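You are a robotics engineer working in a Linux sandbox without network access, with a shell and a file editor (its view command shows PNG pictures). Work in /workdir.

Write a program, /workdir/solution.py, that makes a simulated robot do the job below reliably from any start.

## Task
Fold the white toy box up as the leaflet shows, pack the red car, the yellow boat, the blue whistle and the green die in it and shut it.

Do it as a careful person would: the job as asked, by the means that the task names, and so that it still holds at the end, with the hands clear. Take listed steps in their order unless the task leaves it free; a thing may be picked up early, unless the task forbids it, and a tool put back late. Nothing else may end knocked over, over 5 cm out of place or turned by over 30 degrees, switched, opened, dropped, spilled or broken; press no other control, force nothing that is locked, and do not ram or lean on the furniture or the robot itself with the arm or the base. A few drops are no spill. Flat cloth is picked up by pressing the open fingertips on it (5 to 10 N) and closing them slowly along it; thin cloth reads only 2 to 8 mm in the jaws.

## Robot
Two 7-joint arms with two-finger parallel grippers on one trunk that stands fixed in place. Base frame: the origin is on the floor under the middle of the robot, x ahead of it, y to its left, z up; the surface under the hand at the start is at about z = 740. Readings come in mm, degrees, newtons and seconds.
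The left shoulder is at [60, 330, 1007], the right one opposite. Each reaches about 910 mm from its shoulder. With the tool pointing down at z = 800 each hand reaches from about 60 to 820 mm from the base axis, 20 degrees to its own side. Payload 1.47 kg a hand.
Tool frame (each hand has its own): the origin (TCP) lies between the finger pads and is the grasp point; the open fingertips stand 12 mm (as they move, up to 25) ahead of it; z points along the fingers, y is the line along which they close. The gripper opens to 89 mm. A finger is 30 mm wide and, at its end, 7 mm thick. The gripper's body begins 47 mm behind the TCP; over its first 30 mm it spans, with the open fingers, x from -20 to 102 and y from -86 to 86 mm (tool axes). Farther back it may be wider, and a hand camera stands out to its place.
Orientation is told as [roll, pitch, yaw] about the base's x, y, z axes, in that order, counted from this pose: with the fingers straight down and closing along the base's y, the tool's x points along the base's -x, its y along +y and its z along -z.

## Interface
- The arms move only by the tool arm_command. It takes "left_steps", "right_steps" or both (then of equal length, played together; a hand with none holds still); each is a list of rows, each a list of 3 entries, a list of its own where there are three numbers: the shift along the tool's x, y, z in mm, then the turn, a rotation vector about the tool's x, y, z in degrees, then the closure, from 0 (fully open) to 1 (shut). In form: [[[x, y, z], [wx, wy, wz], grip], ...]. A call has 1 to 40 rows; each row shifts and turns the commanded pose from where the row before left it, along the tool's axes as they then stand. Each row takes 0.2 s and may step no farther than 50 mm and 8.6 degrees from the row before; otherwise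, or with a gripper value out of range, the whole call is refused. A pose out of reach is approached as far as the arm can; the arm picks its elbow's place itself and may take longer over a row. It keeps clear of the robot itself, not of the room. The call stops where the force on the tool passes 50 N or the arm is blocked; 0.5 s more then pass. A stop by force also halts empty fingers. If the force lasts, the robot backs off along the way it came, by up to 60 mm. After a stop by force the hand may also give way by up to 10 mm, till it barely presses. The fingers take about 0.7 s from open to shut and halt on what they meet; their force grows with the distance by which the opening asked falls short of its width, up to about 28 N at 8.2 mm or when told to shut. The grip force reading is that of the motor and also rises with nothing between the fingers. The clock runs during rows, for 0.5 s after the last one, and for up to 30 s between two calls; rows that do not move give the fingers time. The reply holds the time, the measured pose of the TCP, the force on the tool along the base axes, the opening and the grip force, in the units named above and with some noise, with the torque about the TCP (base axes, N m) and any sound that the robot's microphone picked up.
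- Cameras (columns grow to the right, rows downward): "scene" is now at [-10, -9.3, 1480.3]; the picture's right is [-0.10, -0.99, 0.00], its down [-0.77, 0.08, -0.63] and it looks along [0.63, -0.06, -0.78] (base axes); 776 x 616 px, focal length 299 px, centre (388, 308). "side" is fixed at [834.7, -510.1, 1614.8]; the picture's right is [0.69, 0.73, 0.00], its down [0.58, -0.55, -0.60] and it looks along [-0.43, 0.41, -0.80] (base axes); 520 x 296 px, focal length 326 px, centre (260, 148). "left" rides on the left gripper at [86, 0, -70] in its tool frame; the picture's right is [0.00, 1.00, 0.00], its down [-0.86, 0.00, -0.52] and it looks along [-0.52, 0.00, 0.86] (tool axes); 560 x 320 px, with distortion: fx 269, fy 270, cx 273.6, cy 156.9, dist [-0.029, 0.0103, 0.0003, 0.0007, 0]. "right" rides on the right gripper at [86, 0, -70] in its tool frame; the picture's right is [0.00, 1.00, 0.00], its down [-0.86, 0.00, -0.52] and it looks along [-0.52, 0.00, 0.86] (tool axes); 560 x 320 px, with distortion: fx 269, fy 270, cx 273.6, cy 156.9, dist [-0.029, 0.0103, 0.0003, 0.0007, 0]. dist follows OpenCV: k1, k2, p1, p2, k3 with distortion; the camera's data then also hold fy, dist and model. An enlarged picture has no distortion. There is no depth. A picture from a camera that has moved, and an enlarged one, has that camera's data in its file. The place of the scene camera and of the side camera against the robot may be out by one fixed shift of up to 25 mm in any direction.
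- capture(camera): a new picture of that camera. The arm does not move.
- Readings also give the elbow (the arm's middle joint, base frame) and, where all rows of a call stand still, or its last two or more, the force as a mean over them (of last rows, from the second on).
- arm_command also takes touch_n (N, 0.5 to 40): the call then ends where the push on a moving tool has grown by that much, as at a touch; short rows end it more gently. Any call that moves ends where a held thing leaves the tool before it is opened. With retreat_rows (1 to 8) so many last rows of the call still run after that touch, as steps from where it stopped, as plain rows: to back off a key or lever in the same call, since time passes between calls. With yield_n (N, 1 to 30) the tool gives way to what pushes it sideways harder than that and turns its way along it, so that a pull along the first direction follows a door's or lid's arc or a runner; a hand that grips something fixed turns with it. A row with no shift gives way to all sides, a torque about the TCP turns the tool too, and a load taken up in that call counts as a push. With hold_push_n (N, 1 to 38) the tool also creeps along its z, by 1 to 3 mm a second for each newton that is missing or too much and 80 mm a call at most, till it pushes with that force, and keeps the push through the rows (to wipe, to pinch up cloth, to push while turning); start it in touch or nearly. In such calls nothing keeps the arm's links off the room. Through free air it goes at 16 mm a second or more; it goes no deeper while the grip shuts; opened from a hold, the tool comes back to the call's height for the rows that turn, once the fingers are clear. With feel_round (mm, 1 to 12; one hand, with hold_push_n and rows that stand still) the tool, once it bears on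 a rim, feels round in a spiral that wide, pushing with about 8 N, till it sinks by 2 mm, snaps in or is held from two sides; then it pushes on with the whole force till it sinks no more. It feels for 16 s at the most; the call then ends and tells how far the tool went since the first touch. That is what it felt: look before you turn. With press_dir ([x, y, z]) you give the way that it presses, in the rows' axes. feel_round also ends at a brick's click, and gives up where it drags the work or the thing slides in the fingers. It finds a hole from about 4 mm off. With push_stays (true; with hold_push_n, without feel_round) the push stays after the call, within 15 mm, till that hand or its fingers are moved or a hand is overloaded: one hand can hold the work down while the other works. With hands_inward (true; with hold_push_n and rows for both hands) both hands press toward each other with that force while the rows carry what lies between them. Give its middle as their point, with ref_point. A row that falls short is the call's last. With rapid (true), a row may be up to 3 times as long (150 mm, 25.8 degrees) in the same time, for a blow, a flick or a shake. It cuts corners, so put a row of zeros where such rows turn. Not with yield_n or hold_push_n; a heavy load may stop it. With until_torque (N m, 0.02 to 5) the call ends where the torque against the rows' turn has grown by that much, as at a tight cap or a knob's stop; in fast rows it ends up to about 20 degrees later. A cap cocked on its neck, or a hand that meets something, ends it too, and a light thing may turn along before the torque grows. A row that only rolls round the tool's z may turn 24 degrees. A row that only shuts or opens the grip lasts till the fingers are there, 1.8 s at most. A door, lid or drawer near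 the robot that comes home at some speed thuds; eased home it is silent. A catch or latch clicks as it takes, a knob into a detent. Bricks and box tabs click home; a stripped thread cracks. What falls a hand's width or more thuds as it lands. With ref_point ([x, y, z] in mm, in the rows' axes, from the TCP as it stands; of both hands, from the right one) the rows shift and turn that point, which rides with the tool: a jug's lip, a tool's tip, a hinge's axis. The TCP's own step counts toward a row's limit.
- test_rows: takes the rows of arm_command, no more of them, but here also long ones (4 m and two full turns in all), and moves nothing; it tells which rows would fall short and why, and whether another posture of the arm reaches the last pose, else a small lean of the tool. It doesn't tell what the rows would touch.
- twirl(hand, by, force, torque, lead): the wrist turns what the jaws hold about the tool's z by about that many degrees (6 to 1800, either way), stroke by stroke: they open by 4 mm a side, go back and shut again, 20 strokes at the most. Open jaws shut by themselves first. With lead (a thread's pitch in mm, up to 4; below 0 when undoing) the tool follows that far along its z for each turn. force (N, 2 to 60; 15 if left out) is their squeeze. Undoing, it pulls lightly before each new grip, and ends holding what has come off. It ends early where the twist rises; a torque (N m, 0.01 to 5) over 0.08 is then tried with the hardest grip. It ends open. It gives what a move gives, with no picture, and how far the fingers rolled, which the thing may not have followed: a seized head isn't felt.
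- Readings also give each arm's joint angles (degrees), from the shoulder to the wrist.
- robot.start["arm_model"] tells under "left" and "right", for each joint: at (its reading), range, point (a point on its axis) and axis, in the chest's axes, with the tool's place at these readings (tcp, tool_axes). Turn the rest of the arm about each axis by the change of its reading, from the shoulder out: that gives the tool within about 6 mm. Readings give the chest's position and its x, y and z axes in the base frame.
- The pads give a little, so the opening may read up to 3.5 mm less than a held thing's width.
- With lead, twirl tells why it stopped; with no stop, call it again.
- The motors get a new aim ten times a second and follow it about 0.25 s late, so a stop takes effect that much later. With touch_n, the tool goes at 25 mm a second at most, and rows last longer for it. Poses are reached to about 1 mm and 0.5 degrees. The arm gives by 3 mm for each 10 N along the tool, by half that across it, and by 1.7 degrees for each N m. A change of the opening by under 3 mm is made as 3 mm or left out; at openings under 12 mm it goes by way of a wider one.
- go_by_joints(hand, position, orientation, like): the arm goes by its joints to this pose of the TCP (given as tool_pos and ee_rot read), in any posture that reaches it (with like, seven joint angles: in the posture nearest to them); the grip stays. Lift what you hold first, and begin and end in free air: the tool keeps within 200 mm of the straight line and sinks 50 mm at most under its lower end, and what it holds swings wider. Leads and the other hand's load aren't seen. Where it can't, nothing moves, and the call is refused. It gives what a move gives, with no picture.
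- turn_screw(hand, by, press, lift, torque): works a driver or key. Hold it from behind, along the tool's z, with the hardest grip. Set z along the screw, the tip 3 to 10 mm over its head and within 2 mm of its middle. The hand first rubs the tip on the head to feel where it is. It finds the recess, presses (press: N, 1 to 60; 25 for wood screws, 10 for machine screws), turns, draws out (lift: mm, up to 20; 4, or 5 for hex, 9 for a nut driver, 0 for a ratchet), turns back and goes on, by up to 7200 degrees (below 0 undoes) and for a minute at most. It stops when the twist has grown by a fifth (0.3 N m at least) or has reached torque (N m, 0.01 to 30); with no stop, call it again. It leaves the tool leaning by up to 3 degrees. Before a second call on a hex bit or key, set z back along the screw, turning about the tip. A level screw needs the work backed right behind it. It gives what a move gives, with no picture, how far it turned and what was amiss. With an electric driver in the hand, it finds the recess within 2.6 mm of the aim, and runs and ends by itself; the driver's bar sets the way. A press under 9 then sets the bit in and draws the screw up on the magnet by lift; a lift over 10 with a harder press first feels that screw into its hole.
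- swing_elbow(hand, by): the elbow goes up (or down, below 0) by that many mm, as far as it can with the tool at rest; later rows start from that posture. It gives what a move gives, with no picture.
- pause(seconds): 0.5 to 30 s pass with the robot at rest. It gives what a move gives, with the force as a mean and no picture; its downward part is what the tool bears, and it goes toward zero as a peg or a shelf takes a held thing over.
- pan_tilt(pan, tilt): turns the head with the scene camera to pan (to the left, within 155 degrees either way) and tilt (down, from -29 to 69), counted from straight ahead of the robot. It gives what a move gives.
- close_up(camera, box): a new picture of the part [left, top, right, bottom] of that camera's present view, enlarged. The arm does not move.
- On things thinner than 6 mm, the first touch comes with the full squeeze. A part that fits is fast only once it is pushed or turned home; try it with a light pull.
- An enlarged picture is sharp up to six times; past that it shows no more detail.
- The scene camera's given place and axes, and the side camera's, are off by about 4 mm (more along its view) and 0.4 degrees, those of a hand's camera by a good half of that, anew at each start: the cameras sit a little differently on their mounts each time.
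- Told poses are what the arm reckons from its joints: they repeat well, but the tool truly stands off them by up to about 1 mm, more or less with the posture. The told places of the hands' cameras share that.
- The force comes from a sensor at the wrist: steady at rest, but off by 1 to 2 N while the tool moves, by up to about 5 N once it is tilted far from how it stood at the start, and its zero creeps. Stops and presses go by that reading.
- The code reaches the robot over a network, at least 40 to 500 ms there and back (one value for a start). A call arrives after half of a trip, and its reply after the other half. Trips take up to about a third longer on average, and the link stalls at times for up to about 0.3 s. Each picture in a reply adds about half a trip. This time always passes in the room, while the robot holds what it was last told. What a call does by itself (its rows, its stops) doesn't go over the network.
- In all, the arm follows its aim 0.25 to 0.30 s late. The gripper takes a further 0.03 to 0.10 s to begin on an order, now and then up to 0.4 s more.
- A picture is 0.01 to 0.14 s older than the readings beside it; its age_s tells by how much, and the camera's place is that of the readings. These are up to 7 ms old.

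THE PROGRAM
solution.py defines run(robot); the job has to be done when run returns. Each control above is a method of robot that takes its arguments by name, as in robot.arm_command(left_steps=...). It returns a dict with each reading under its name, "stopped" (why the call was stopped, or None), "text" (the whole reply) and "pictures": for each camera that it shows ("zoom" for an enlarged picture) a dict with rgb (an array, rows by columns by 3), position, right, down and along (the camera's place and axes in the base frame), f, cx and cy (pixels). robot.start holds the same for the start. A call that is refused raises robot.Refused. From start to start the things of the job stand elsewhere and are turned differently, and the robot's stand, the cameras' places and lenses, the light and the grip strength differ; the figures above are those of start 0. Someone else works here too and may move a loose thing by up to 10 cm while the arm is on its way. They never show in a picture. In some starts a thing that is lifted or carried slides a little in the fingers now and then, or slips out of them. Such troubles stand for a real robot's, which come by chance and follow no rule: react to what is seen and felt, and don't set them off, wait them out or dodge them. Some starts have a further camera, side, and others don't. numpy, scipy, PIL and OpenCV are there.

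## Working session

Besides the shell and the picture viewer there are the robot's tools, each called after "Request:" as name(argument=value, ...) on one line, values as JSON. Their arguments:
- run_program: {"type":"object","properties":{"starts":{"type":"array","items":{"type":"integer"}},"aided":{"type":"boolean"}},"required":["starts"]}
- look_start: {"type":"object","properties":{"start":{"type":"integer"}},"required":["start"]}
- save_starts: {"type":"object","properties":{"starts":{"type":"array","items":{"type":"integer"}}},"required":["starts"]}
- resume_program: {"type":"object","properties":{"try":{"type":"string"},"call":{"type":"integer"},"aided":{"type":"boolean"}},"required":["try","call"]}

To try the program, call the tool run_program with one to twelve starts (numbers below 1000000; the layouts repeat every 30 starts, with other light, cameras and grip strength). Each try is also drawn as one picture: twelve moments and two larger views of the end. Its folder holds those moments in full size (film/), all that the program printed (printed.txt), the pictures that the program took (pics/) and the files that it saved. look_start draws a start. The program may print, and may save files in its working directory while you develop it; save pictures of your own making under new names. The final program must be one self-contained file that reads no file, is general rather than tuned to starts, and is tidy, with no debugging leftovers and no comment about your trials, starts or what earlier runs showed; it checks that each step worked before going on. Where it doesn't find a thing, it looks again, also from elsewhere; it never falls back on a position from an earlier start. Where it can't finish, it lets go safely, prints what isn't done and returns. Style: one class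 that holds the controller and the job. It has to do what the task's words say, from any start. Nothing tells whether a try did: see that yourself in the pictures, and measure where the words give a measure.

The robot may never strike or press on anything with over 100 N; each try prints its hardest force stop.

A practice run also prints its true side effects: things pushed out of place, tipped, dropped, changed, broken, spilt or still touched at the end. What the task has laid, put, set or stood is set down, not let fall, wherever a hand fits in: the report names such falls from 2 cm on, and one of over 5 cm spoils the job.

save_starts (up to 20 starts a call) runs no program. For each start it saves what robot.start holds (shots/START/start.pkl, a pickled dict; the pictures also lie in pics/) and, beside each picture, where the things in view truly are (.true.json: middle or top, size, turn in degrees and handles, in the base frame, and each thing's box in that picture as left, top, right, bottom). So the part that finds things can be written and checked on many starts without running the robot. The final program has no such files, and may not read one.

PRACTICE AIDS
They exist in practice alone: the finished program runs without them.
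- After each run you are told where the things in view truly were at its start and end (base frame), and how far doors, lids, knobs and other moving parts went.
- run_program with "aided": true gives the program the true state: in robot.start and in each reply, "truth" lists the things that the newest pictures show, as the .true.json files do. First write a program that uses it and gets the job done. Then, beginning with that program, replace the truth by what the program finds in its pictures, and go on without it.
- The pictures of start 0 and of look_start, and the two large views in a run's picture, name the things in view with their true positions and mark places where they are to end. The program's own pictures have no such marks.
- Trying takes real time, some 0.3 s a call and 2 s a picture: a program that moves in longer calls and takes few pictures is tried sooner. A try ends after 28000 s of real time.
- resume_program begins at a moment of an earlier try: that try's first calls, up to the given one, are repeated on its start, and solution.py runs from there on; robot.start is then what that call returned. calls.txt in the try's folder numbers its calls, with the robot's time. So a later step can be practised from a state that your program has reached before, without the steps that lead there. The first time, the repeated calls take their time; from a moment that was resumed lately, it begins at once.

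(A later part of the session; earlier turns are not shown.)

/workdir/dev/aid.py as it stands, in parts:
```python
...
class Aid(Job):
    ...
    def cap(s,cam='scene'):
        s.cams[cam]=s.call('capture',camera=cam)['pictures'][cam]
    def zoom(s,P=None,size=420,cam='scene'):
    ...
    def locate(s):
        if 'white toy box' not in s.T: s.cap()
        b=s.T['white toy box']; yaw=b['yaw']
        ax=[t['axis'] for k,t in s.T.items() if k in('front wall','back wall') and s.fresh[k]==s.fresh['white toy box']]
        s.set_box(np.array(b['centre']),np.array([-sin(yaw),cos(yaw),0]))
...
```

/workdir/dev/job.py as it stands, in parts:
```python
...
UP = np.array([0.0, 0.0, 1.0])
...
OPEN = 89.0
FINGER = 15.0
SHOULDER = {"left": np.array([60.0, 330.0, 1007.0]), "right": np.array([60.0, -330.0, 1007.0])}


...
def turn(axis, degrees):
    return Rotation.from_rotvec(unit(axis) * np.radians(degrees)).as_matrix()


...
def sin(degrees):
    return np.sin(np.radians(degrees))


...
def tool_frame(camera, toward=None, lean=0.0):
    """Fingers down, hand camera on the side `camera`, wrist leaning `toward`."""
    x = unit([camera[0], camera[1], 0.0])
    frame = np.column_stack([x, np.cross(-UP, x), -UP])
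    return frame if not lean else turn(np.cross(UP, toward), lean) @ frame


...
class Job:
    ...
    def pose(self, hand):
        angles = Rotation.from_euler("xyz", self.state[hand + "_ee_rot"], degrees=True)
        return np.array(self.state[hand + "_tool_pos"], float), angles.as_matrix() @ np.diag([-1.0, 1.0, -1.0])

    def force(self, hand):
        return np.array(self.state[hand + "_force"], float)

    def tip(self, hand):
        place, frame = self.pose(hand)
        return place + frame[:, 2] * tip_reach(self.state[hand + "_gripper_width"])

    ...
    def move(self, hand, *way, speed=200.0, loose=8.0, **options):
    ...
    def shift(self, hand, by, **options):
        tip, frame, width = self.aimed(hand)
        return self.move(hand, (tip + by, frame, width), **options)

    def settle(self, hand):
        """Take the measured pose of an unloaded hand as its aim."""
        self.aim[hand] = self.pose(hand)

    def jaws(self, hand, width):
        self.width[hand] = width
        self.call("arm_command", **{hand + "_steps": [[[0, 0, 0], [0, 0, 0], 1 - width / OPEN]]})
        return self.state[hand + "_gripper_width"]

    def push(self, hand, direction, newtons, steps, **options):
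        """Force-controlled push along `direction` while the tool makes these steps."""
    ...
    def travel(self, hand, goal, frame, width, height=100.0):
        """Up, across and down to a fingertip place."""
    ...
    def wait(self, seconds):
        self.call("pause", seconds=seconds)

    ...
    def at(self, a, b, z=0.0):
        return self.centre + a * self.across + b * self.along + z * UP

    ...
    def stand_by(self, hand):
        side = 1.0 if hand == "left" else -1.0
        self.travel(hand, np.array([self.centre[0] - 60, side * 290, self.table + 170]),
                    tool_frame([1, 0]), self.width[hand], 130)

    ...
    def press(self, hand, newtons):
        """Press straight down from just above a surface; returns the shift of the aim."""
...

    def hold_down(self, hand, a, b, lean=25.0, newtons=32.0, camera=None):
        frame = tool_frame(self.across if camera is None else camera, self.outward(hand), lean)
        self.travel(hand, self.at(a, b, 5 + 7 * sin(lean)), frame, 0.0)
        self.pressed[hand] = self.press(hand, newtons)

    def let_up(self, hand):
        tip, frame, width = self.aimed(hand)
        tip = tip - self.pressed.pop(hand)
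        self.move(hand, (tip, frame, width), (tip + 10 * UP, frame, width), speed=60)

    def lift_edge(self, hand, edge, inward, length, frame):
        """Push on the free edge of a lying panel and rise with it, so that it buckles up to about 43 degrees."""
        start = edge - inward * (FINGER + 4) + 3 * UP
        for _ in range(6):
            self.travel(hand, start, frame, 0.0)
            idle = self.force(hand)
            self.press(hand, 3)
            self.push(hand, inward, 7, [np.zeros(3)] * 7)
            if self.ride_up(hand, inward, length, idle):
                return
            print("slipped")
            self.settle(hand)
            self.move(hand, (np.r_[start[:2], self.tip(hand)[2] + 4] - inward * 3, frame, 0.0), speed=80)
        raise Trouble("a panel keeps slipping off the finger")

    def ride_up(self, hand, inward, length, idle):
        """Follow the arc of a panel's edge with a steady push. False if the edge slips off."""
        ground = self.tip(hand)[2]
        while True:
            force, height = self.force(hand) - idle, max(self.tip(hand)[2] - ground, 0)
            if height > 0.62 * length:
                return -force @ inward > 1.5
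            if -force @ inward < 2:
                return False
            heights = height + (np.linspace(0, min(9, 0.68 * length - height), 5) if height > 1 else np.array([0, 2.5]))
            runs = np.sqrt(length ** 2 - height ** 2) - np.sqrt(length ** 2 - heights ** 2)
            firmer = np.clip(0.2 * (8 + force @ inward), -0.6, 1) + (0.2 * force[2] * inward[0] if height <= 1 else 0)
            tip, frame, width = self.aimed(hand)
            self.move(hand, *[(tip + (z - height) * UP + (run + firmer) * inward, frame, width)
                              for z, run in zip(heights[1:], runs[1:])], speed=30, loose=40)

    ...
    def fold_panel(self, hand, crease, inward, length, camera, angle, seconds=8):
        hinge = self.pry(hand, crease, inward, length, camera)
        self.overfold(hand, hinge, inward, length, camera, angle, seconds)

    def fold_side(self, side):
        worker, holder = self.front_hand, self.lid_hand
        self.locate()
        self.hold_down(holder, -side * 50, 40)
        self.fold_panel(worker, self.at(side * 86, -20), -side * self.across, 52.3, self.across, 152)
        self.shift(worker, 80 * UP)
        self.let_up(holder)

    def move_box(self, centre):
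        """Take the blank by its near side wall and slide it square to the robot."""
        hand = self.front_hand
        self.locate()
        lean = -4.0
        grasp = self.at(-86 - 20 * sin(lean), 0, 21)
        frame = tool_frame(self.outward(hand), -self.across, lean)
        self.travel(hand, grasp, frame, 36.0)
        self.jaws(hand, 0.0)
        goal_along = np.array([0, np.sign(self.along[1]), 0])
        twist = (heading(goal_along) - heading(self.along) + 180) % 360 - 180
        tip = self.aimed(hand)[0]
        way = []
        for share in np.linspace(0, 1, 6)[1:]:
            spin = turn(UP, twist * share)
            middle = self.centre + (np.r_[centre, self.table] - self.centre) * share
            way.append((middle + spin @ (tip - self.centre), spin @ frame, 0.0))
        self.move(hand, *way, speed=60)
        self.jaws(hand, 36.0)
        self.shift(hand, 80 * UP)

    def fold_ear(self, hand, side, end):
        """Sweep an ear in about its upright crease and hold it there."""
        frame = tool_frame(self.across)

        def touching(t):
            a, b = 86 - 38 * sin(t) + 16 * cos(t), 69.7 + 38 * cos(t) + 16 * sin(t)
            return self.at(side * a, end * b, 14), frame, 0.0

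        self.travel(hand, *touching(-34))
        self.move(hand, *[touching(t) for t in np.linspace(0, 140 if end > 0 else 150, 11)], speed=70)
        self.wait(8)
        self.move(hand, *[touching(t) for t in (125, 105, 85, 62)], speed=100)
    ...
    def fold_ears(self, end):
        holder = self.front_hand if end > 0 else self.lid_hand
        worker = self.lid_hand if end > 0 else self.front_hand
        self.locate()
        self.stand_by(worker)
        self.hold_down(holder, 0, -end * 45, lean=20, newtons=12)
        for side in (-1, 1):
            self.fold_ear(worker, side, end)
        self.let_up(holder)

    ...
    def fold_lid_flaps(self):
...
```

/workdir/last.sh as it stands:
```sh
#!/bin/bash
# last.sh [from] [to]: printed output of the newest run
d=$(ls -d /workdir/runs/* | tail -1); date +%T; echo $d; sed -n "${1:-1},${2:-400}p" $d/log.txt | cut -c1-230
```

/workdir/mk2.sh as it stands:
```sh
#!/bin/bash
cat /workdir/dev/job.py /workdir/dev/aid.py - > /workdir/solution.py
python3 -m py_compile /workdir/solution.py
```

Request:
resume_program(try="040_start1", call=146, aided=true)

```text
start 1: the program ran to its end; ended at 417 s after 51 calls; force stops 0; side effects: order box lid is still touched; picture: runs/041_start1/film.png
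truly, at the start (base frame, mm): white toy box middle [557.0, 73.0, 741.0], turned 179.0 degrees; red car middle [514.0, 417.0, 749.0], turned -73.0 degrees; white toy box inside top [557.0, 72.0, 742.0], turned 179.0 degrees; yellow boat middle [820.0, -345.0, 750.0], turned -41.0 degrees; blue whistle middle [647.0, -408.0, 748.0], turned -94.0 degrees; green die middle [678.0, 366.0, 750.0], turned 95.0 degrees; white toy box inner wall middle [561.0, 227.0, 741.0], turned to -0.0 degrees (shut 90.0, open 0.0); white toy box right front ear middle [448.0, 174.0, 741.0], turned to -0.0 degrees (shut 90.0, open 0.0); white toy box wall top middle [560.0, 199.0, 741.0], turned to -0.0 degrees (shut 90.0, open 0.0); white toy box front wall middle [559.0, 171.0, 741.0], turned to -0.0 degrees (shut 90.0, open 0.0); white toy box right lid wing middle [450.0, -121.0, 741.0], turned to 0.0 degrees (shut 90.0, open 0.0); white toy box lid flap middle [550.0, -210.0, 741.0], turned to 0.0 degrees (shut 90.0, open 0.0); white toy box right side middle [445.0, 75.0, 741.0], turned to -0.0 degrees (shut 90.0, open 0.0); white toy box left front ear middle [671.0, 169.0, 741.0], turned to -0.0 degrees (shut 90.0, open 0.0); white toy box lid middle [552.0, -120.0, 741.0], turned to 0.0 degrees (shut 90.0, open 0.0); white toy box right back ear middle [443.0, -22.0, 741.0], turned to 0.0 degrees (shut 90.0, open 0.0)
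truly, at the end (base frame, mm): white toy box middle [525.0, 50.0, 741.0], turned 179.0 degrees; red car middle [514.0, 417.0, 749.0], turned -73.0 degrees; white toy box inside top [525.0, 49.0, 742.0], turned 179.0 degrees; yellow boat middle [820.0, -345.0, 750.0], turned -41.0 degrees; blue whistle middle [647.0, -408.0, 748.0], turned -94.0 degrees; green die middle [678.0, 366.0, 750.0], turned 95.0 degrees; white toy box lid middle [522.0, -143.0, 741.0], turned to 0.1 degrees (shut 90.0, open 0.0); white toy box back wall middle [523.0, -48.0, 741.0], turned to -0.1 degrees (shut 90.0, open 0.0); white toy box lid flap middle [520.0, -233.0, 741.0], turned to 0.0 degrees (shut 90.0, open 0.0); white toy box left back ear middle [583.0, -25.0, 767.0], turned to 81.3 degrees (shut 90.0, open 0.0); white toy box right back ear middle [466.0, -21.0, 767.0], turned to 84.0 degrees (shut 90.0, open 0.0); white toy box left lid wing middle [624.0, -148.0, 741.0], turned to 0.4 degrees (shut 90.0, open 0.0); white toy box right lid wing middle [419.0, -144.0, 741.0], turned to 0.4 degrees (shut 90.0, open 0.0); white toy box left side middle [612.0, 48.0, 767.0], turned to 89.3 degrees (shut 90.0, open 0.0); white toy box right side middle [439.0, 52.0, 767.0], turned to 90.2 degrees (shut 90.0, open 0.0); white toy box inner wall middle [527.0, 117.0, 767.0], turned to 89.0 degrees (shut 90.0, open 0.0)
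truly, parts that move: white toy box inner wall turns from 90 (shut) to 0 (open) degrees: -0 at the start, -0 to 125.3 on the way, 89 at the end; white toy box right front ear turns from 90 (shut) to 0 (open) degrees: -0 at the start, -0 to -0 on the way, -0 at the end; white toy box wall top turns from 90 (shut) to 0 (open) degrees: -0 at the start, -0 to 91 on the way, 90.2 at the end; white toy box front wall turns from 90 (shut) to 0 (open) degrees: -0 at the start, -0 to 90.6 on the way, 89.5 at the end; white toy box right lid wing turns from 90 (shut) to 0 (open) degrees: 0 at the start, 0 to 0.4 on the way, 0.4 at the end; white toy box lid flap turns from 90 (shut) to 0 (open) degrees: 0 at the start, 0 to 14 on the way, 0 at the end; white toy box right side turns from 90 (shut) to 0 (open) degrees: -0 at the start, -0 to 90.2 on the way, 90.2 at the end; white toy box left front ear turns from 90 (shut) to 0 (open) degrees: -0 at the start, -0 to 90.6 on the way, 89.6 at the end

ANGLES Rs=90.2 Ls=89.3 fw=89.5 top=90.2 in=89.0 bw=-0.1 lid=0.1 flap=0.0 Lw=0.4 Rw=0.4 Lfe=89.6 Lbe=81.3 Rbe=84.0
```

```bash
cd /workdir && ./last.sh | cut -c1-130
```

```text
11:30:52
/workdir/runs/041_start1
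1 338s capture L[ 0 -1  0] R[1 0 2] top=90 Rbe=84 Lbe=81 in=89 fw=90 Lfe=90 Rs=90 Ls=89 box[525  50 741] 179/0  [('taken', '')]
2 340s r[-2.3 47.8 63.7] w0 e290 L[ 0 -1  0] R[1 0 0]    
3 344s r[-54.7 340.8 169. ] w0 e320 L[ 0 -1  0] R[ 0  0 -1]    
4 347s l[  0.6 160.2   7.7] w0 e228 L[0 0 0] R[ 0  0 -1]    
5 349s l[  0.5 159.7   1.9] w0 e230 L[-3  3 29] R[0 0 0]    
6 353s r[  0.5 324.8   2.6] w0 e331 L[-3  3 29] R[0 0 0]    
7 355s r[ -0.3 324.5   0.2] w0 e331 L[-3  3 29] R[-2 -1  6]    
8 356s r[  0.  324.4   0.2] w0 e331 L[-3  3 29] R[-1 -1  2]    
9 358s r[  0.6 320.4   0.4] w0 e329 L[-3  3 29] R[ 1 -7  2]    
10 359s r[  0.6 320.3   1.6] w0 e329 L[-3  3 29] R[ 2 -6  0] flap=1   
11 361s r[  0.4 319.5   9.8] w0 e328 L[-3  3 29] R[ 0 -8 -1] flap=12   
12 363s r[  0.4 311.3  19.4] w0 e327 L[-3  3 28] R[ 1  0 -1] flap=0   
slipped
13 364s r[ -0.5 327.5  23.5] w0 e330 L[-3  3 29] R[1 0 0]    
14 366s r[ -0.8 324.6   2.6] w0 e330 L[-3  3 29] R[1 0 0]    
15 367s r[ -1.1 324.2   0.4] w0 e330 L[-2  3 28] R[-1  0  6]    
16 368s r[ -1.  324.2   0.4] w0 e330 L[-3  3 28] R[-1  0  4]    
17 371s r[  0.3 320.4   0.5] w0 e328 L[-3  3 29] R[-1 -6  4]    
18 372s r[  0.1 320.3   1.2] w0 e328 L[-3  3 29] R[ 2 -7 -1] flap=1   
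19 373s r[ -0.1 320.    3.5] w0 e328 L[-3  3 29] R[ 2 -7 -1] flap=4   
20 374s r[ -0.4 313.3  12.9] w0 e326 L[-2  3 28] R[0 0 0] flap=0   
slipped
21 376s r[ -0.8 327.2  17. ] w0 e330 L[-3  3 29] R[0 0 0]    
22 377s r[ -0.4 324.1   3.3] w0 e329 L[-3  3 29] R[0 0 0]    
23 378s r[ -1.  324.2   0.4] w0 e329 L[-2  3 29] R[0 1 3]    
24 380s r[ -0.1 320.4   0.2] w0 e327 L[-3  3 29] R[ 0 -8  4]    
25 381s r[ -0.2 320.4   0.4] w0 e327 L[-3  3 29] R[ 2 -7  0]    
26 382s r[ -0.2 320.2   2.9] w0 e327 L[-3  3 29] R[ 2 -7 -1] flap=3   
27 384s r[ -1.  313.7  12.3] w0 e326 L[-2  3 28] R[1 0 0] flap=0   
slipped
28 385s r[  0.1 327.   16.4] w0 e329 L[-2  3 29] R[1 0 0]    
29 386s r[  1.  323.7   3.3] w0 e328 L[-2  3 29] R[0 0 0]    
30 388s r[  0.4 323.9   0.4] w0 e328 L[-2  3 28] R[ 0 -1  3]    
31 390s r[  0.1 320.4   0.5] w0 e327 L[-2  3 28] R[ 0 -7  4]    
32 391s r[  0.1 320.3   0.6] w0 e326 L[-3  3 29] R[ 2 -8  0]    
33 392s r[  0.1 320.2   2.8] w0 e326 L[-2  3 29] R[ 2 -8 -1] flap=3   
34 394s r[ -0.1 313.9  12.4] w0 e325 L[-2  3 28] R[1 0 0] flap=0   
slipped
35 395s r[  0.2 327.5  16.6] w0 e329 L[-3  4 29] R[0 0 0]    
36 396s r[ -0.4 324.4   3.1] w0 e328 L[-3  3 29] R[1 0 0]    
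37 398s r[  0.4 323.9   0.4] w0 e328 L[-2  3 28] R[0 0 3]    
38 400s r[ -0.3 320.3   0.2] w0 e326 L[-2  3 29] R[ 0 -7  4]    
39 401s r[ -0.3 320.3   0.3] w0 e326 L[-2  3 29] R[ 2 -7  0]    
40 402s r[ -0.1 320.1   3. ] w0 e326 L[-2  3 29] R[ 2 -8 -1] flap=3   
41 404s r[ -0.1 318.8  11.4] w0 e326 L[-2  3 29] R[ 1 -7  0] flap=14   
42 405s r[ -0.7 309.4  21.4] w0 e324 L[-2  3 28] R[1 0 0] flap=0   
slipped
43 407s r[  0.1 328.1  25.5] w0 e328 L[-3  3 29] R[0 0 0]    
44 408s r[ -0.  325.8   3.3] w0 e327 L[-3  3 29] R[0 0 0]    
45 409s r[  0.2 325.5   0.5] w0 e327 L[-2  3 28] R[0 0 4]    
46 411s r[  0.1 320.4   0.5] w0 e325 L[-2  3 28] R[ 0 -7  4]    
47 412s r[  0.1 320.3   0.6] w0 e324 L[-2  3 29] R[ 2 -6  0]    
48 413s r[  0.2 320.1   2.7] w0 e324 L[-2  3 29] R[ 2 -7 -1] flap=3   
49 415s r[ -0.3 313.5  11.8] w0 e323 L[-2  3 29] R[0 0 0] flap=0   
slipped
50 416s r[  0.  327.7  16.1] w0 e328 L[-2  3 29] R[0 0 0]    
^^^^^^^^^^^^^^^^^^^^^^^^^^^^^^^^^^^^^^^^^^^^^
  File "solution.py", line 284, in fold_panel
    hinge = self.pry(hand, crease, inward, length, camera)
  File "solution.py", line 257, in pry
    self.lift_edge(hand, crease - inward * length, inward, length, frame)
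    ~~~~~~~~~~~~~~^^^^^^^^^^^^^^^^^^^^^^^^^^^^^^^^^^^^^^^^^^^^^^^^^^^^^^^
  File "solution.py", line 236, in lift_edge
    raise Trouble("a panel keeps slipping off the finger")
<run_path>.Trouble: a panel keeps slipping off the finger

ANGLES Rs=90.2 Ls=89.3 fw=89.5 top=90.2 in=89.0 bw=-0.1 lid=0.1 flap=0.0 Lw=0.4 Rw=0.4 Lfe=89.6 Lbe=81.3 Rbe=84.0
```

```bash
cd /workdir && ./mk2.sh <<'EOF'
def body(j):
    j.cap(); j.locate(); j.verbose=False
    hand=j.lid_hand; L=44.4; inward=-j.along
    j.press(j.front_hand,0) if 0 else None
    j.aim[j.front_hand]=j.pose(j.front_hand)
    for F,lean in [(6,0),(8,0),(8,3),(11,0),(11,3)]:
        print('---',F,lean)
        frame=tool_frame(j.along,inward,lean)
        start=j.at(0,305.5+19,3)
        j.move(hand,(start+10*UP,frame,0.),(start,frame,0.),speed=60)
        idle=j.force(hand)
        j.press(hand,3)
        j.push(hand,inward,F,[np.zeros(3)]*7)
        g=j.tip(hand); h0=0
        ok=True
        for h in np.arange(2,24,2.):
            run=np.sqrt(L*L-h0*h0)-np.sqrt(L*L-h*h); h0=h
            f=j.force(hand)-idle
            j.shift(hand,2*UP+inward*(run+np.clip(0.3*(F+f@inward),-.6,1.5)),speed=30,loose=40)
            f=j.force(hand)-idle; t=j.tip(hand); th=j.T['lid flap']['now']
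            print('  z%.1f run%.1f F%.1f V%.1f th%.1f lag%.2f lean%.1f'%(t[2]-740,(t-g)@inward,-f@inward,f[2],th,t[2]-740-L*sin(th),np.degrees(np.arcsin(-j.pose(hand)[1][:,2]@inward))),j.force('left'),j.T['white toy box']['centre'])
            if -f@inward<2: ok=False; break
        j.settle(hand)
        j.move(hand,(j.tip(hand)+3*UP-inward*15,frame,0.))
        print('set',j.T['lid flap']['now'])
        if ok or j.T['lid flap']['now']>1: break
EOF
```

```text
(no output)
```

Request:
resume_program(try="041_start1", call=152, aided=true)

```text
start 1: the program ran to its end; ended at 384 s after 25 calls; force stops 0; side effects: order box lid is still touched; picture: runs/042_start1/film.png
truly, at the start (base frame, mm): white toy box middle [557.0, 73.0, 741.0], turned 179.0 degrees; red car middle [514.0, 417.0, 749.0], turned -73.0 degrees; white toy box inside top [557.0, 72.0, 742.0], turned 179.0 degrees; yellow boat middle [820.0, -345.0, 750.0], turned -41.0 degrees; blue whistle middle [647.0, -408.0, 748.0], turned -94.0 degrees; green die middle [678.0, 366.0, 750.0], turned 95.0 degrees; white toy box inner wall middle [561.0, 227.0, 741.0], turned to -0.0 degrees (shut 90.0, open 0.0); white toy box right front ear middle [448.0, 174.0, 741.0], turned to -0.0 degrees (shut 90.0, open 0.0); white toy box wall top middle [560.0, 199.0, 741.0], turned to -0.0 degrees (shut 90.0, open 0.0); white toy box front wall middle [559.0, 171.0, 741.0], turned to -0.0 degrees (shut 90.0, open 0.0); white toy box right lid wing middle [450.0, -121.0, 741.0], turned to 0.0 degrees (shut 90.0, open 0.0); white toy box lid flap middle [550.0, -210.0, 741.0], turned to 0.0 degrees (shut 90.0, open 0.0); white toy box right side middle [445.0, 75.0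, 741.0], turned to -0.0 degrees (shut 90.0, open 0.0); white toy box left front ear middle [671.0, 169.0, 741.0], turned to -0.0 degrees (shut 90.0, open 0.0); white toy box lid middle [552.0, -120.0, 741.0], turned to 0.0 degrees (shut 90.0, open 0.0); white toy box right back ear middle [443.0, -22.0, 741.0], turned to 0.0 degrees (shut 90.0, open 0.0)
truly, at the end (base frame, mm): white toy box middle [525.0, 50.0, 741.0], turned 179.0 degrees; red car middle [514.0, 417.0, 749.0], turned -73.0 degrees; white toy box inside top [525.0, 49.0, 742.0], turned 179.0 degrees; yellow boat middle [820.0, -345.0, 750.0], turned -41.0 degrees; blue whistle middle [647.0, -408.0, 748.0], turned -94.0 degrees; green die middle [678.0, 366.0, 750.0], turned 95.0 degrees; white toy box lid middle [521.0, -142.0, 741.0], turned to 0.1 degrees (shut 90.0, open 0.0); white toy box back wall middle [523.0, -48.0, 741.0], turned to -0.1 degrees (shut 90.0, open 0.0); white toy box lid flap middle [520.0, -233.0, 744.0], turned to 8.6 degrees (shut 90.0, open 0.0); white toy box left back ear middle [583.0, -25.0, 767.0], turned to 81.3 degrees (shut 90.0, open 0.0); white toy box right back ear middle [465.0, -21.0, 767.0], turned to 84.0 degrees (shut 90.0, open 0.0); white toy box left lid wing middle [624.0, -148.0, 741.0], turned to 0.3 degrees (shut 90.0, open 0.0); white toy box right lid wing middle [419.0, -144.0, 741.0], turned to 0.4 degrees (shut 90.0, open 0.0); white toy box left side middle [611.0, 48.0, 767.0], turned to 89.3 degrees (shut 90.0, open 0.0); white toy box right side middle [439.0, 52.0, 767.0], turned to 90.2 degrees (shut 90.0, open 0.0); white toy box inner wall middle [527.0, 117.0, 767.0], turned to 88.9 degrees (shut 90.0, open 0.0)
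truly, parts that move: white toy box inner wall turns from 90 (shut) to 0 (open) degrees: -0 at the start, -0 to 88.9 on the way, 88.9 at the end; white toy box right front ear turns from 90 (shut) to 0 (open) degrees: -0 at the start, -0 to -0 on the way, -0 at the end; white toy box wall top turns from 90 (shut) to 0 (open) degrees: -0 at the start, -0 to 90.4 on the way, 90.4 at the end; white toy box front wall turns from 90 (shut) to 0 (open) degrees: -0 at the start, -0 to 89.5 on the way, 89.5 at the end; white toy box right lid wing turns from 90 (shut) to 0 (open) degrees: 0 at the start, 0 to 0.4 on the way, 0.4 at the end; white toy box lid flap turns from 90 (shut) to 0 (open) degrees: 0 at the start, 0 to 28.5 on the way, 8.6 at the end; white toy box right side turns from 90 (shut) to 0 (open) degrees: -0 at the start, -0 to 90.2 on the way, 90.2 at the end; white toy box left front ear turns from 90 (shut) to 0 (open) degrees: -0 at the start, -0 to 89.6 on the way, 89.6 at the end
set 8.6
ANGLES Rs=90.2 Ls=89.3 top=90.4 in=88.9 bw=-0.1 lid=0.1 flap=8.6 Lw=0.3 Rw=0.4 Lbe=81.3 Rbe=84.0
```

```bash
cd /workdir && ./last.sh | cut -c1-130
```

```text
11:35:26
/workdir/runs/042_start1
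1 353s capture L[-3  3 29] R[0 0 0] Lbe=81 Rbe=84 Ls=89 Rs=90 in=89 top=90 box[525  50 741] 179/0  [('taken', '')]
--- 6 0
  z0.6 run-0.0 F5.6 V0.3 th0.1 lag0.54 lean0.2 [-2.9  3.3 28.8] [525.0, 50.0, 741.0]
  z2.4 run0.1 F5.3 V-0.3 th2.5 lag0.48 lean0.3 [-2.8  3.1 28.9] [525.0, 50.0, 741.0]
  z4.0 run-0.0 F5.2 V-0.5 th4.1 lag0.84 lean0.3 [-2.7  3.1 28.6] [525.0, 50.0, 741.0]
  z5.5 run0.4 F5.7 V-1.1 th6.4 lag0.57 lean0.3 [-2.7  3.1 28.7] [525.0, 50.0, 741.0]
  z8.8 run4.2 F0.1 V0.1 th0.8 lag8.19 lean0.0 [-2.8  3.  28.6] [525.0, 50.0, 741.0]
set 0.8
--- 8 0
  z0.4 run0.1 F7.4 V0.2 th0.8 lag-0.20 lean0.4 [-2.9  3.2 29. ] [525.0, 50.0, 741.0]
  z2.5 run0.1 F7.2 V-0.1 th3.3 lag-0.04 lean0.4 [-2.7  3.1 28.9] [525.0, 50.0, 741.0]
  z4.6 run0.2 F8.3 V0.3 th6.0 lag-0.03 lean0.5 [-2.8  3.2 28.8] [525.0, 50.0, 741.0]
  z5.9 run0.4 F7.2 V0.1 th7.8 lag-0.11 lean0.4 [-2.7  3.2 28.8] [525.0, 50.0, 741.0]
  z8.2 run0.9 F8.3 V-0.3 th10.7 lag-0.03 lean0.5 [-2.7  3.2 28.8] [525.0, 50.0, 741.0]
  z10.5 run1.0 F8.2 V0.3 th13.5 lag0.15 lean0.5 [-2.7  3.3 28.7] [525.0, 50.0, 741.0]
  z12.7 run1.5 F8.1 V0.0 th16.3 lag0.25 lean0.5 [-2.6  3.3 28.8] [525.0, 50.0, 741.0]
  z14.2 run2.2 F8.3 V0.2 th18.6 lag0.05 lean0.5 [-2.9  3.5 29. ] [525.0, 50.0, 741.0]
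  z16.9 run3.1 F8.9 V1.2 th22.3 lag0.07 lean0.4 [-2.7  3.4 28.8] [525.0, 50.0, 741.0]
  z18.8 run3.9 F7.7 V1.7 th24.9 lag0.12 lean0.4 [-2.5  3.4 28.7] [525.0, 50.0, 741.0]
  z21.1 run5.4 F8.2 V2.1 th28.5 lag-0.07 lean0.4 [-2.5  3.3 28.6] [525.0, 50.0, 741.0]
set 8.6
ANGLES Rs=90.2 Ls=89.3 top=90.4 in=88.9 bw=-0.1 lid=0.1 flap=8.6 Lw=0.3 Rw=0.4 Lbe=81.3 Rbe=84.0
```

```bash
cd /workdir && python3 - <<'EOF'
s=open('dev/job.py').read()
s=s.replace("self.push(hand, inward, 7, [np.zeros(3)] * 7)","self.push(hand, inward, PRY, [np.zeros(3)] * 9)")
s=s.replace("firmer = np.clip(0.2 * (8 + force @ inward), -0.6, 1)","firmer = np.clip(0.3 * (PRY * (1 - height / length) + force @ inward), -1.5, 1.5)")
s=s.replace("FINGER = 15.0\n","FINGER = 15.0\nPRY = 11.5\n")
s=s.replace("newtons=32.0","newtons=36.0")
open('dev/job.py','w').write(s)
EOF
./mk2.sh <<'EOF'
def body(j):
    j.cap(); j.locate()
    j.shift(j.lid_hand,60*UP)
    j.fold_lid_flaps()
    j.stand_by(j.front_hand); j.stand_by(j.lid_hand)
    j.zoom(j.at(0,120,20),450)
EOF
```

```text
(no output)
```

Request:
resume_program(try="040_start1", call=146, aided=true)

```text
start 1: the program ran to its end; ended at 434 s after 41 calls; force stops 0; side effects: order box right back ear is still touched; picture: runs/043_start1/film.png
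truly, at the start (base frame, mm): white toy box middle [557.0, 73.0, 741.0], turned 179.0 degrees; red car middle [514.0, 417.0, 749.0], turned -73.0 degrees; white toy box inside top [557.0, 72.0, 742.0], turned 179.0 degrees; yellow boat middle [820.0, -345.0, 750.0], turned -41.0 degrees; blue whistle middle [647.0, -408.0, 748.0], turned -94.0 degrees; green die middle [678.0, 366.0, 750.0], turned 95.0 degrees; white toy box inner wall middle [561.0, 227.0, 741.0], turned to -0.0 degrees (shut 90.0, open 0.0); white toy box right front ear middle [448.0, 174.0, 741.0], turned to -0.0 degrees (shut 90.0, open 0.0); white toy box wall top middle [560.0, 199.0, 741.0], turned to -0.0 degrees (shut 90.0, open 0.0); white toy box front wall middle [559.0, 171.0, 741.0], turned to -0.0 degrees (shut 90.0, open 0.0); white toy box right lid wing middle [450.0, -121.0, 741.0], turned to 0.0 degrees (shut 90.0, open 0.0); white toy box lid flap middle [550.0, -210.0, 741.0], turned to 0.0 degrees (shut 90.0, open 0.0); white toy box right side middle [445.0, 75.0, 741.0], turned to -0.0 degrees (shut 90.0, open 0.0); white toy box left front ear middle [671.0, 169.0, 741.0], turned to -0.0 degrees (shut 90.0, open 0.0); white toy box lid middle [552.0, -120.0, 741.0], turned to 0.0 degrees (shut 90.0, open 0.0); white toy box right back ear middle [443.0, -22.0, 741.0], turned to 0.0 degrees (shut 90.0, open 0.0)
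truly, at the end (base frame, mm): white toy box middle [532.0, 48.0, 742.0], turned -179.0 degrees; red car middle [514.0, 417.0, 749.0], turned -73.0 degrees; white toy box inside top [532.0, 47.0, 743.0], turned -179.0 degrees; yellow boat middle [820.0, -345.0, 750.0], turned -41.0 degrees; blue whistle middle [647.0, -408.0, 748.0], turned -94.0 degrees; green die middle [678.0, 366.0, 750.0], turned 95.0 degrees; white toy box right back ear middle [475.0, -26.0, 766.0], turned to 83.5 degrees (shut 90.0, open 0.0); white toy box back wall middle [534.0, -50.0, 741.0], turned to 0.7 degrees (shut 90.0, open 0.0); white toy box right lid wing middle [453.0, -149.0, 761.0], turned to 90.0 degrees (shut 90.0, open 0.0); white toy box lid middle [535.0, -144.0, 741.0], turned to -0.1 degrees (shut 90.0, open 0.0); white toy box left back ear middle [591.0, -26.0, 766.0], turned to 78.7 degrees (shut 90.0, open 0.0); white toy box right side middle [447.0, 47.0, 768.0], turned to 91.5 degrees (shut 90.0, open 0.0); white toy box lid flap middle [536.0, -213.0, 763.0], turned to 89.2 degrees (shut 90.0, open 0.0); white toy box left lid wing middle [638.0, -146.0, 741.0], turned to 0.5 degrees (shut 90.0, open 0.0); white toy box left side middle [617.0, 50.0, 768.0], turned to 91.3 degrees (shut 90.0, open 0.0); white toy box inner wall middle [531.0, 115.0, 769.0], turned to 89.1 degrees (shut 90.0, open 0.0)
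truly, parts that move: white toy box inner wall turns from 90 (shut) to 0 (open) degrees: -0 at the start, -0 to 89.1 on the way, 89.1 at the end; white toy box right front ear turns from 90 (shut) to 0 (open) degrees: -0 at the start, -0 to -0 on the way, -0 at the end; white toy box wall top turns from 90 (shut) to 0 (open) degrees: -0 at the start, -0 to 90.4 on the way, 90.1 at the end; white toy box front wall turns from 90 (shut) to 0 (open) degrees: -0 at the start, -0 to 89.5 on the way, 89.5 at the end; white toy box right lid wing turns from 90 (shut) to 0 (open) degrees: 0 at the start, -0.3 to 151.7 on the way, 90 at the end; white toy box lid flap turns from 90 (shut) to 0 (open) degrees: 0 at the start, 0 to 150.1 on the way, 89.2 at the end; white toy box right side turns from 90 (shut) to 0 (open) degrees: -0 at the start, -0 to 91.5 on the way, 91.5 at the end; white toy box left front ear turns from 90 (shut) to 0 (open) degrees: -0 at the start, -0 to 89.8 on the way, 89.6 at the end
41 434s close_up L[-1  2 13] R[1 0 0]  box[532  48 742] -179/1  [('4.36 times; it has an f, cx and cy of its own', '')]
ANGLES Rs=91.5 Ls=91.3 fw=89.5 top=90.1 in=89.1 bw=0.8 lid=-0.1 flap=89.2 Lw=0.5 Rw=90.0 Lfe=89.6 Lbe=78.7 Rbe=83.5
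```

```bash
cd /workdir && ./last.sh | cut -c1-130
```

```text
11:39:29
/workdir/runs/043_start1
1 338s capture L[ 0 -1  0] R[1 0 2] top=90 Rbe=84 Lbe=81 in=89 fw=90 Lfe=90 Rs=90 Ls=89 box[525  50 741] 179/0  [('taken', '')]
2 340s r[-2.6 48.6 63.9] w0 e290 L[ 0 -1  0] R[1 0 0]    
3 343s r[-54.7 340.7 168.8] w0 e320 L[ 0 -1  0] R[1 0 0]    
4 346s l[  0.9 160.    8. ] w0 e227 L[0 0 0] R[1 0 0]    
5 349s l[  1.  159.7   1.7] w0 e229 L[-3  4 32] R[1 0 0]    
6 350s l[  1.1 159.8   1.6] w0 e230 L[-6  5 38] R[1 0 0]    
7 354s r[ -1.3 323.2   2.4] w0 e331 L[-6  5 38] R[1 0 0]    
8 355s r[ -0.7 324.    0.6] w0 e331 L[-5  5 38] R[ 0 -1  4]    
9 358s r[ -0.3 320.6   0.3] w0 e329 L[-5  5 38] R[  0 -12   6]    
10 359s r[ -0.3 320.7   0.6] w0 e329 L[-5  5 38] R[  2 -11  -1]    
11 360s r[ -0.3 320.4   3.2] w0 e328 L[-5  5 38] R[  2 -10   0] flap=3   
12 361s r[ -0.3 319.2  11.5] w0 e328 L[-5  5 38] R[  2 -11   0] flap=14   
13 363s r[ -0.4 315.1  21.5] w0 e327 L[-5  5 38] R[  1 -10   2] flap=28   
14 365s r[ -0.3 308.3  31.7] w0 e325 L[-5  5 37] R[ 0 -8  4] flap=44   
15 367s r[ -0.9 261.   36.2] w0 e315 L[-5  5 37] R[ 0 -1  1] flap=114   
16 369s r[ -0.7 316.3  26.1] w0 e327 L[-5  5 38] R[ 0  0 -1] flap=60   
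17 373s r[ -0.1 249.7  17.3] w0 e309 L[-5  5 38] R[ 1 -1  1] flap=150   
18 382s pause L[-4  4 37] R[ 1 -1  0]  box[526  50 741] 179/0  
19 385s r[  0.1 321.1  14.8] w0 e327 L[-4  4 37] R[0 0 0] flap=89   
20 386s r[ -0.9 320.7  94.5] w0 e325 L[-4  4 37] R[0 0 0]    
21 388s l[  0.9 159.6  17.7] w0 e229 L[0 0 0] R[1 0 0]  box[525  51 741] 179/0  
22 390s l[ 41.9 144.1  12.7] w0 e244 L[0 0 7] R[1 0 0] Lbe=80 Ls=92 box[530  50 742] 179/1  
23 393s l[ 44.4 143.    9.7] w0 e234 L[-4 -1 41] R[0 0 0] bw=1   
24 397s r[-147.   211.1    2.4] w0 e301 L[-5  0 41] R[0 0 0]    
25 398s r[-147.1  212.    -1.1] w0 e301 L[-5  0 41] R[0 0 0]    
26 399s r[-147.3  211.8   -2.7] w0 e301 L[-5  0 41] R[1 0 0]    
27 400s r[-148.   211.6   -3.6] w0 e301 L[-5  0 41] R[1 0 0]  box[531  50 742] 179/1  
28 403s r[-134.4  215.    -5.8] w0 e300 L[-2  0 40] R[-9 -3  1]  box[531  50 742] 180/1  
29 404s r[-133.2  215.4   -4.4] w0 e301 L[-2  0 40] R[-8 -3  0] Rw=1   
30 406s r[-131.6  214.9    4.6] w0 e302 L[-2  0 40] R[-8 -4  0] lid=3 Rw=7 box[531  50 742] -180/1  
31 408s r[-126.8  214.8   13.9] w0 e303 L[-1  0 39] R[-7 -4  1] lid=0 Rw=25 box[531  50 742] -179/1  
32 409s r[-118.8  213.1   24.6] w0 e304 L[-2  1 39] R[-3 -2  0] Rw=42   
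33 412s r[-64.5 211.   40.9] w0 e304 L[-2  1 39] R[-1  0  0] Rw=119   
34 413s r[-120.4  210.1   31. ] w0 e304 L[-2  0 38] R[1 0 0] Rw=60   
35 416s r[-53.5 212.9  19.5] w0 e302 L[-2  1 38] R[0 0 2] Rw=152   
36 425s pause L[-2  1 38] R[0 0 1]    
37 428s r[-126.4  213.6   15.2] w0 e303 L[-2  1 37] R[1 0 0] Rw=90   
38 429s r[-126.8  213.7   95.2] w0 e314 L[-2  1 38] R[1 0 0]    
39 431s l[ 40.5 142.5  18.1] w0 e246 L[0 0 0] R[1 0 0] bw=0 Lbe=79 box[531  50 741] -179/0  
40 434s l[-37.  144.   15.5] w0 e248 L[-1  2 13] R[1 0 0] bw=2 Rs=92 box[532  48 743] -179/1  
^^^^^^^^^^^^
  File "solution.py", line 216, in hold_down
    self.travel(hand, self.at(a, b, 5 + 7 * sin(lean)), frame, 0.0)
    ~~~~~~~~~~~^^^^^^^^^^^^^^^^^^^^^^^^^^^^^^^^^^^^^^^^^^^^^^^^^^^^
  File "solution.py", line 159, in travel
    self.move(hand, *way)
    ~~~~~~~~~^^^^^^^^^^^^
  File "solution.py", line 118, in move
    raise Trouble("the %s hand did not get there: %s" % (hand, reply["stopped"] or "%.0f mm short" % miss))
<run_path>.Trouble: the left hand did not get there: 8 mm short

41 434s close_up L[-1  2 13] R[1 0 0]  box[532  48 742] -179/1  [('4.36 times; it has an f, cx and cy of its own', '')]
ANGLES Rs=91.5 Ls=91.3 fw=89.5 top=90.1 in=89.1 bw=0.8 lid=-0.1 flap=89.2 Lw=0.5 Rw=90.0 Lfe=89.6 Lbe=78.7 Rbe=83.5
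```

```bash
cd /workdir && python3 - <<'EOF'
s=open('dev/job.py').read()
a=s.index("        for side in (-1, 1):\n            self.let_up(holder)")
s=s[:a]+'''        self.let_up(holder)
        for side in (-1, 1):
            self.fold_wing(side)

    def fold_wing(self, side):
        worker, holder = self.lid_hand, self.front_hand
        self.locate()
        self.hold_down(holder, -side * 45, 168, lean=20)
        self.fold_panel(worker, self.at(side * 82.5, 212), -side * self.across, 45, self.across, 148)
        self.shift(worker, 80 * UP)
        self.let_up(holder)

    def raise_lid(self):
        """Pinch the near wing and swing lid and back wall up about the back crease."""
        worker, holder = self.lid_hand, self.front_hand
        self.locate()
        self.stand_by(worker)
        self.hold_down(holder, 0, -20, lean=15, newtons=12)

        def swung(t, width, back=0.0):
            spin = turn(np.cross(self.along, UP), t)
            frame = spin @ tool_frame(self.along, self.along, 30)
            return self.at(0, 72) + spin @ (self.at(-82.5, 200, 16) - self.at(0, 72)) - back * frame[:, 2], frame, width

        self.travel(worker, *swung(0, 30.0, 45))
        self.move(worker, swung(0, 30.0), speed=80)
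        self.jaws(worker, 0.0)
        self.move(worker, *[swung(t, 0.0) for t in range(10, 71, 10)], speed=60, loose=15)
        self.wait(4)
        self.move(worker, *[swung(t, 0.0) for t in (60, 50, 40)], speed=60, loose=15)
        self.jaws(worker, 24.0)
        self.move(worker, swung(40, 24.0, 70))
        self.let_up(holder)
'''
open('dev/job.py','w').write(s)
EOF
./mk2.sh <<'EOF'
def body(j):
    j.cap(); j.locate()
    j.fold_wing(1)
    j.raise_lid()
    j.stand_by(j.front_hand); j.stand_by(j.lid_hand)
    j.zoom(j.at(0,80,40),450)
EOF
```

```text
(no output)
```

Request:
resume_program(try="043_start1", call=185, aided=true)

```text
start 1: the program ran to its end; ended at 492 s after 27 calls; force stops 0; side effects: order box right dust is still touched; order box roll is still touched; picture: runs/044_start1/film.png
truly, at the start (base frame, mm): white toy box middle [557.0, 73.0, 741.0], turned 179.0 degrees; red car middle [514.0, 417.0, 749.0], turned -73.0 degrees; white toy box inside top [557.0, 72.0, 742.0], turned 179.0 degrees; yellow boat middle [820.0, -345.0, 750.0], turned -41.0 degrees; blue whistle middle [647.0, -408.0, 748.0], turned -94.0 degrees; green die middle [678.0, 366.0, 750.0], turned 95.0 degrees; white toy box inner wall middle [561.0, 227.0, 741.0], turned to -0.0 degrees (shut 90.0, open 0.0); white toy box right front ear middle [448.0, 174.0, 741.0], turned to -0.0 degrees (shut 90.0, open 0.0); white toy box wall top middle [560.0, 199.0, 741.0], turned to -0.0 degrees (shut 90.0, open 0.0); white toy box front wall middle [559.0, 171.0, 741.0], turned to -0.0 degrees (shut 90.0, open 0.0); white toy box right lid wing middle [450.0, -121.0, 741.0], turned to 0.0 degrees (shut 90.0, open 0.0); white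 toy box lid flap middle [550.0, -210.0, 741.0], turned to 0.0 degrees (shut 90.0, open 0.0); white toy box right side middle [445.0, 75.0, 741.0], turned to -0.0 degrees (shut 90.0, open 0.0); white toy box left front ear middle [671.0, 169.0, 741.0], turned to -0.0 degrees (shut 90.0, open 0.0); white toy box lid middle [552.0, -120.0, 741.0], turned to 0.0 degrees (shut 90.0, open 0.0); white toy box right back ear middle [443.0, -22.0, 741.0], turned to 0.0 degrees (shut 90.0, open 0.0)
truly, at the end (base frame, mm): white toy box middle [533.0, 51.0, 750.0], turned -180.0 degrees; red car middle [514.0, 417.0, 749.0], turned -73.0 degrees; white toy box inside top [533.0, 50.0, 751.0], turned -180.0 degrees; yellow boat middle [820.0, -345.0, 750.0], turned -41.0 degrees; blue whistle middle [647.0, -408.0, 748.0], turned -94.0 degrees; white toy box right lid wing middle [451.0, -60.0, 857.0], turned to 89.9 degrees (shut 90.0, open 0.0); white toy box inner wall middle [532.0, 120.0, 768.0], turned to 89.7 degrees (shut 90.0, open 0.0); white toy box front wall middle [532.0, 125.0, 767.0], turned to 90.4 degrees (shut 90.0, open 0.0); white toy box wall top middle [532.0, 126.0, 793.0], turned to 89.5 degrees (shut 90.0, open 0.0); white toy box left side middle [619.0, 54.0, 776.0], turned to 89.1 degrees (shut 90.0, open 0.0); white toy box right side middle [447.0, 54.0, 776.0], turned to 89.9 degrees (shut 90.0, open 0.0); white toy box lid middle [533.0, -79.0, 850.0], turned to 52.8 degrees (shut 90.0, open 0.0); white toy box lid flap middle [533.0, -70.0, 921.0], turned to 89.2 degrees (shut 90.0, open 0.0); white toy box right back ear middle [475.0, -18.0, 784.0], turned to 84.2 degrees (shut 90.0, open 0.0); white toy box left back ear middle [592.0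, -19.0, 785.0], turned to 81.4 degrees (shut 90.0, open 0.0); white toy box back wall middle [533.0, -44.0, 771.0], turned to 19.9 degrees (shut 90.0, open 0.0)
truly, parts that move: white toy box inner wall turns from 90 (shut) to 0 (open) degrees: -0 at the start, -0 to 89.7 on the way, 89.7 at the end; white toy box right front ear turns from 90 (shut) to 0 (open) degrees: -0 at the start, -0 to -0 on the way, -0 at the end; white toy box wall top turns from 90 (shut) to 0 (open) degrees: -0 at the start, -0 to 90.4 on the way, 89.5 at the end; white toy box front wall turns from 90 (shut) to 0 (open) degrees: -0 at the start, -0 to 90.4 on the way, 90.4 at the end; white toy box right lid wing turns from 90 (shut) to 0 (open) degrees: 0 at the start, -0.3 to 151.7 on the way, 89.9 at the end; white toy box lid flap turns from 90 (shut) to 0 (open) degrees: 0 at the start, 0 to 150.1 on the way, 89.2 at the end; white toy box right side turns from 90 (shut) to 0 (open) degrees: -0 at the start, -0 to 90.2 on the way, 89.9 at the end; white toy box left front ear turns from 90 (shut) to 0 (open) degrees: -0 at the start, -0 to 90 on the way, 90 at the end

ANGLES Rs=90.0 Ls=89.1 fw=90.4 top=89.5 in=89.7 bw=-0.0 lid=53.4 flap=89.2 Lw=87.5 Rw=89.9 Lfe=90.0 Lbe=78.7 Rbe=84.1
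```

```bash
cd /workdir && ./last.sh | cut -c1-130; ls runs/044*/pics
```

```text
11:46:42
/workdir/runs/044_start1
1 431s capture L[0 0 0] R[1 0 0] Lbe=79 Rbe=84 Rw=90 flap=89 Ls=92 Rs=90 in=89 Lfe=90 box[531  50 741] -179/0  [('taken', '')]
2 434s l[-45.3 167.8   8.4] w0 e222 L[0 0 1] R[0 0 0]    
3 436s l[-44.5 167.6   1.9] w0 e224 L[-5  4 32] R[0 0 0]  box[532  50 741] -179/0  
4 437s l[-44.4 167.5   1.8] w0 e224 L[-4  5 36] R[1 0 0]    
5 441s r[146.1 211.7   2.2] w0 e284 L[-5  5 36] R[0 0 0]    
6 442s r[146.  211.6   0.2] w0 e284 L[-4  4 35] R[-1 -1  4]    
7 445s r[141.4 212.5   0.6] w0 e285 L[-5  4 36] R[11  0  0]  box[532  49 741] -179/0  
8 446s r[141.4 212.9   3.1] w0 e286 L[-5  4 36] R[12  1  0] Lw=4   
9 448s r[139.4 212.9  12.3] w0 e286 L[-4  4 36] R[11  1  0] Lw=16   
10 449s r[136.1 212.9  21.8] w0 e287 L[-5  4 36] R[8 0 1] Lw=29   
11 451s r[129.5 213.   31. ] w0 e288 L[-4  4 36] R[7 0 3] Lw=43   
12 453s r[ 80.9 212.2  36.2] w0 e293 L[-4  4 35] R[2 1 0] Lw=116   
13 455s r[136.3 212.1  26.3] w0 e286 L[-4  4 36] R[1 0 0] Lw=58   
14 458s r[ 69.3 212.6  19.3] w0 e293 L[-4  4 35] R[1 0 2] Lw=148   
15 466s pause L[-4  4 35] R[1 0 1]    
16 469s r[142.1 213.1  15.1] w0 e286 L[-4  4 35] R[1 0 0] Lw=88   
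17 470s r[141.2 213.1  94. ] w0 e289 L[-3  3 34] R[ 1  0 -1]    
18 472s l[-44.8 167.5  18.3] w0 e224 L[0 0 0] R[0 0 0]  box[531  50 741] -179/0  
19 475s r[-65.8 339.3 168. ] w0 e324 L[0 0 0] R[1 0 0]    
20 478s l[  0.5 -19.8   8.3] w0 e291 L[0 0 1] R[1 0 0] fw=90 top=90   
21 479s l[  1.2 -20.3   7.4] w0 e289 L[-2  1 17] R[1 0 0]    
22 480s l[  1.1 -20.2   7.4] w0 e289 L[-3  1 15] R[1 0 0]    
23 485s r[-82.8 222.9  53.1] w30 e321 L[-2  1 14] R[1 0 0]  box[532  50 741] -179/0  
24 487s r[-82.7 199.8  14.6] w30 e315 L[-2  1 15] R[1 0 0]    
25 488s r[-82.  200.2  14.8] w2 e315 L[-2  0 14] R[1 0 0]    
26 492s r[-82.8 114.7 119.6] w2 e206 L[-1  8 16] R[ 0 -6 -2] lid=54 Ls=89 fw=90 box[533  51 750] -180/7  [('right hand out of reac
olution.py", line 517, in body
    j.raise_lid()
    ~~~~~~~~~~~^^
  File "solution.py", line 439, in raise_lid
    self.move(worker, *[swung(t, 0.0) for t in range(10, 71, 10)], speed=60, loose=15)
    ~~~~~~~~~^^^^^^^^^^^^^^^^^^^^^^^^^^^^^^^^^^^^^^^^^^^^^^^^^^^^^^^^^^^^^^^^^^^^^^^^^
  File "solution.py", line 118, in move
    raise Trouble("the %s hand did not get there: %s" % (hand, reply["stopped"] or "%.0f mm short" % miss))
<run_path>.Trouble: the right hand did not get there: 16 mm short

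ANGLES Rs=90.0 Ls=89.1 fw=90.4 top=89.5 in=89.7 bw=-0.0 lid=53.4 flap=89.2 Lw=87.5 Rw=89.9 Lfe=90.0 Lbe=78.7 Rbe=84.1
232_scene.json
232_scene.png
260_zoom.json
260_zoom.png
```

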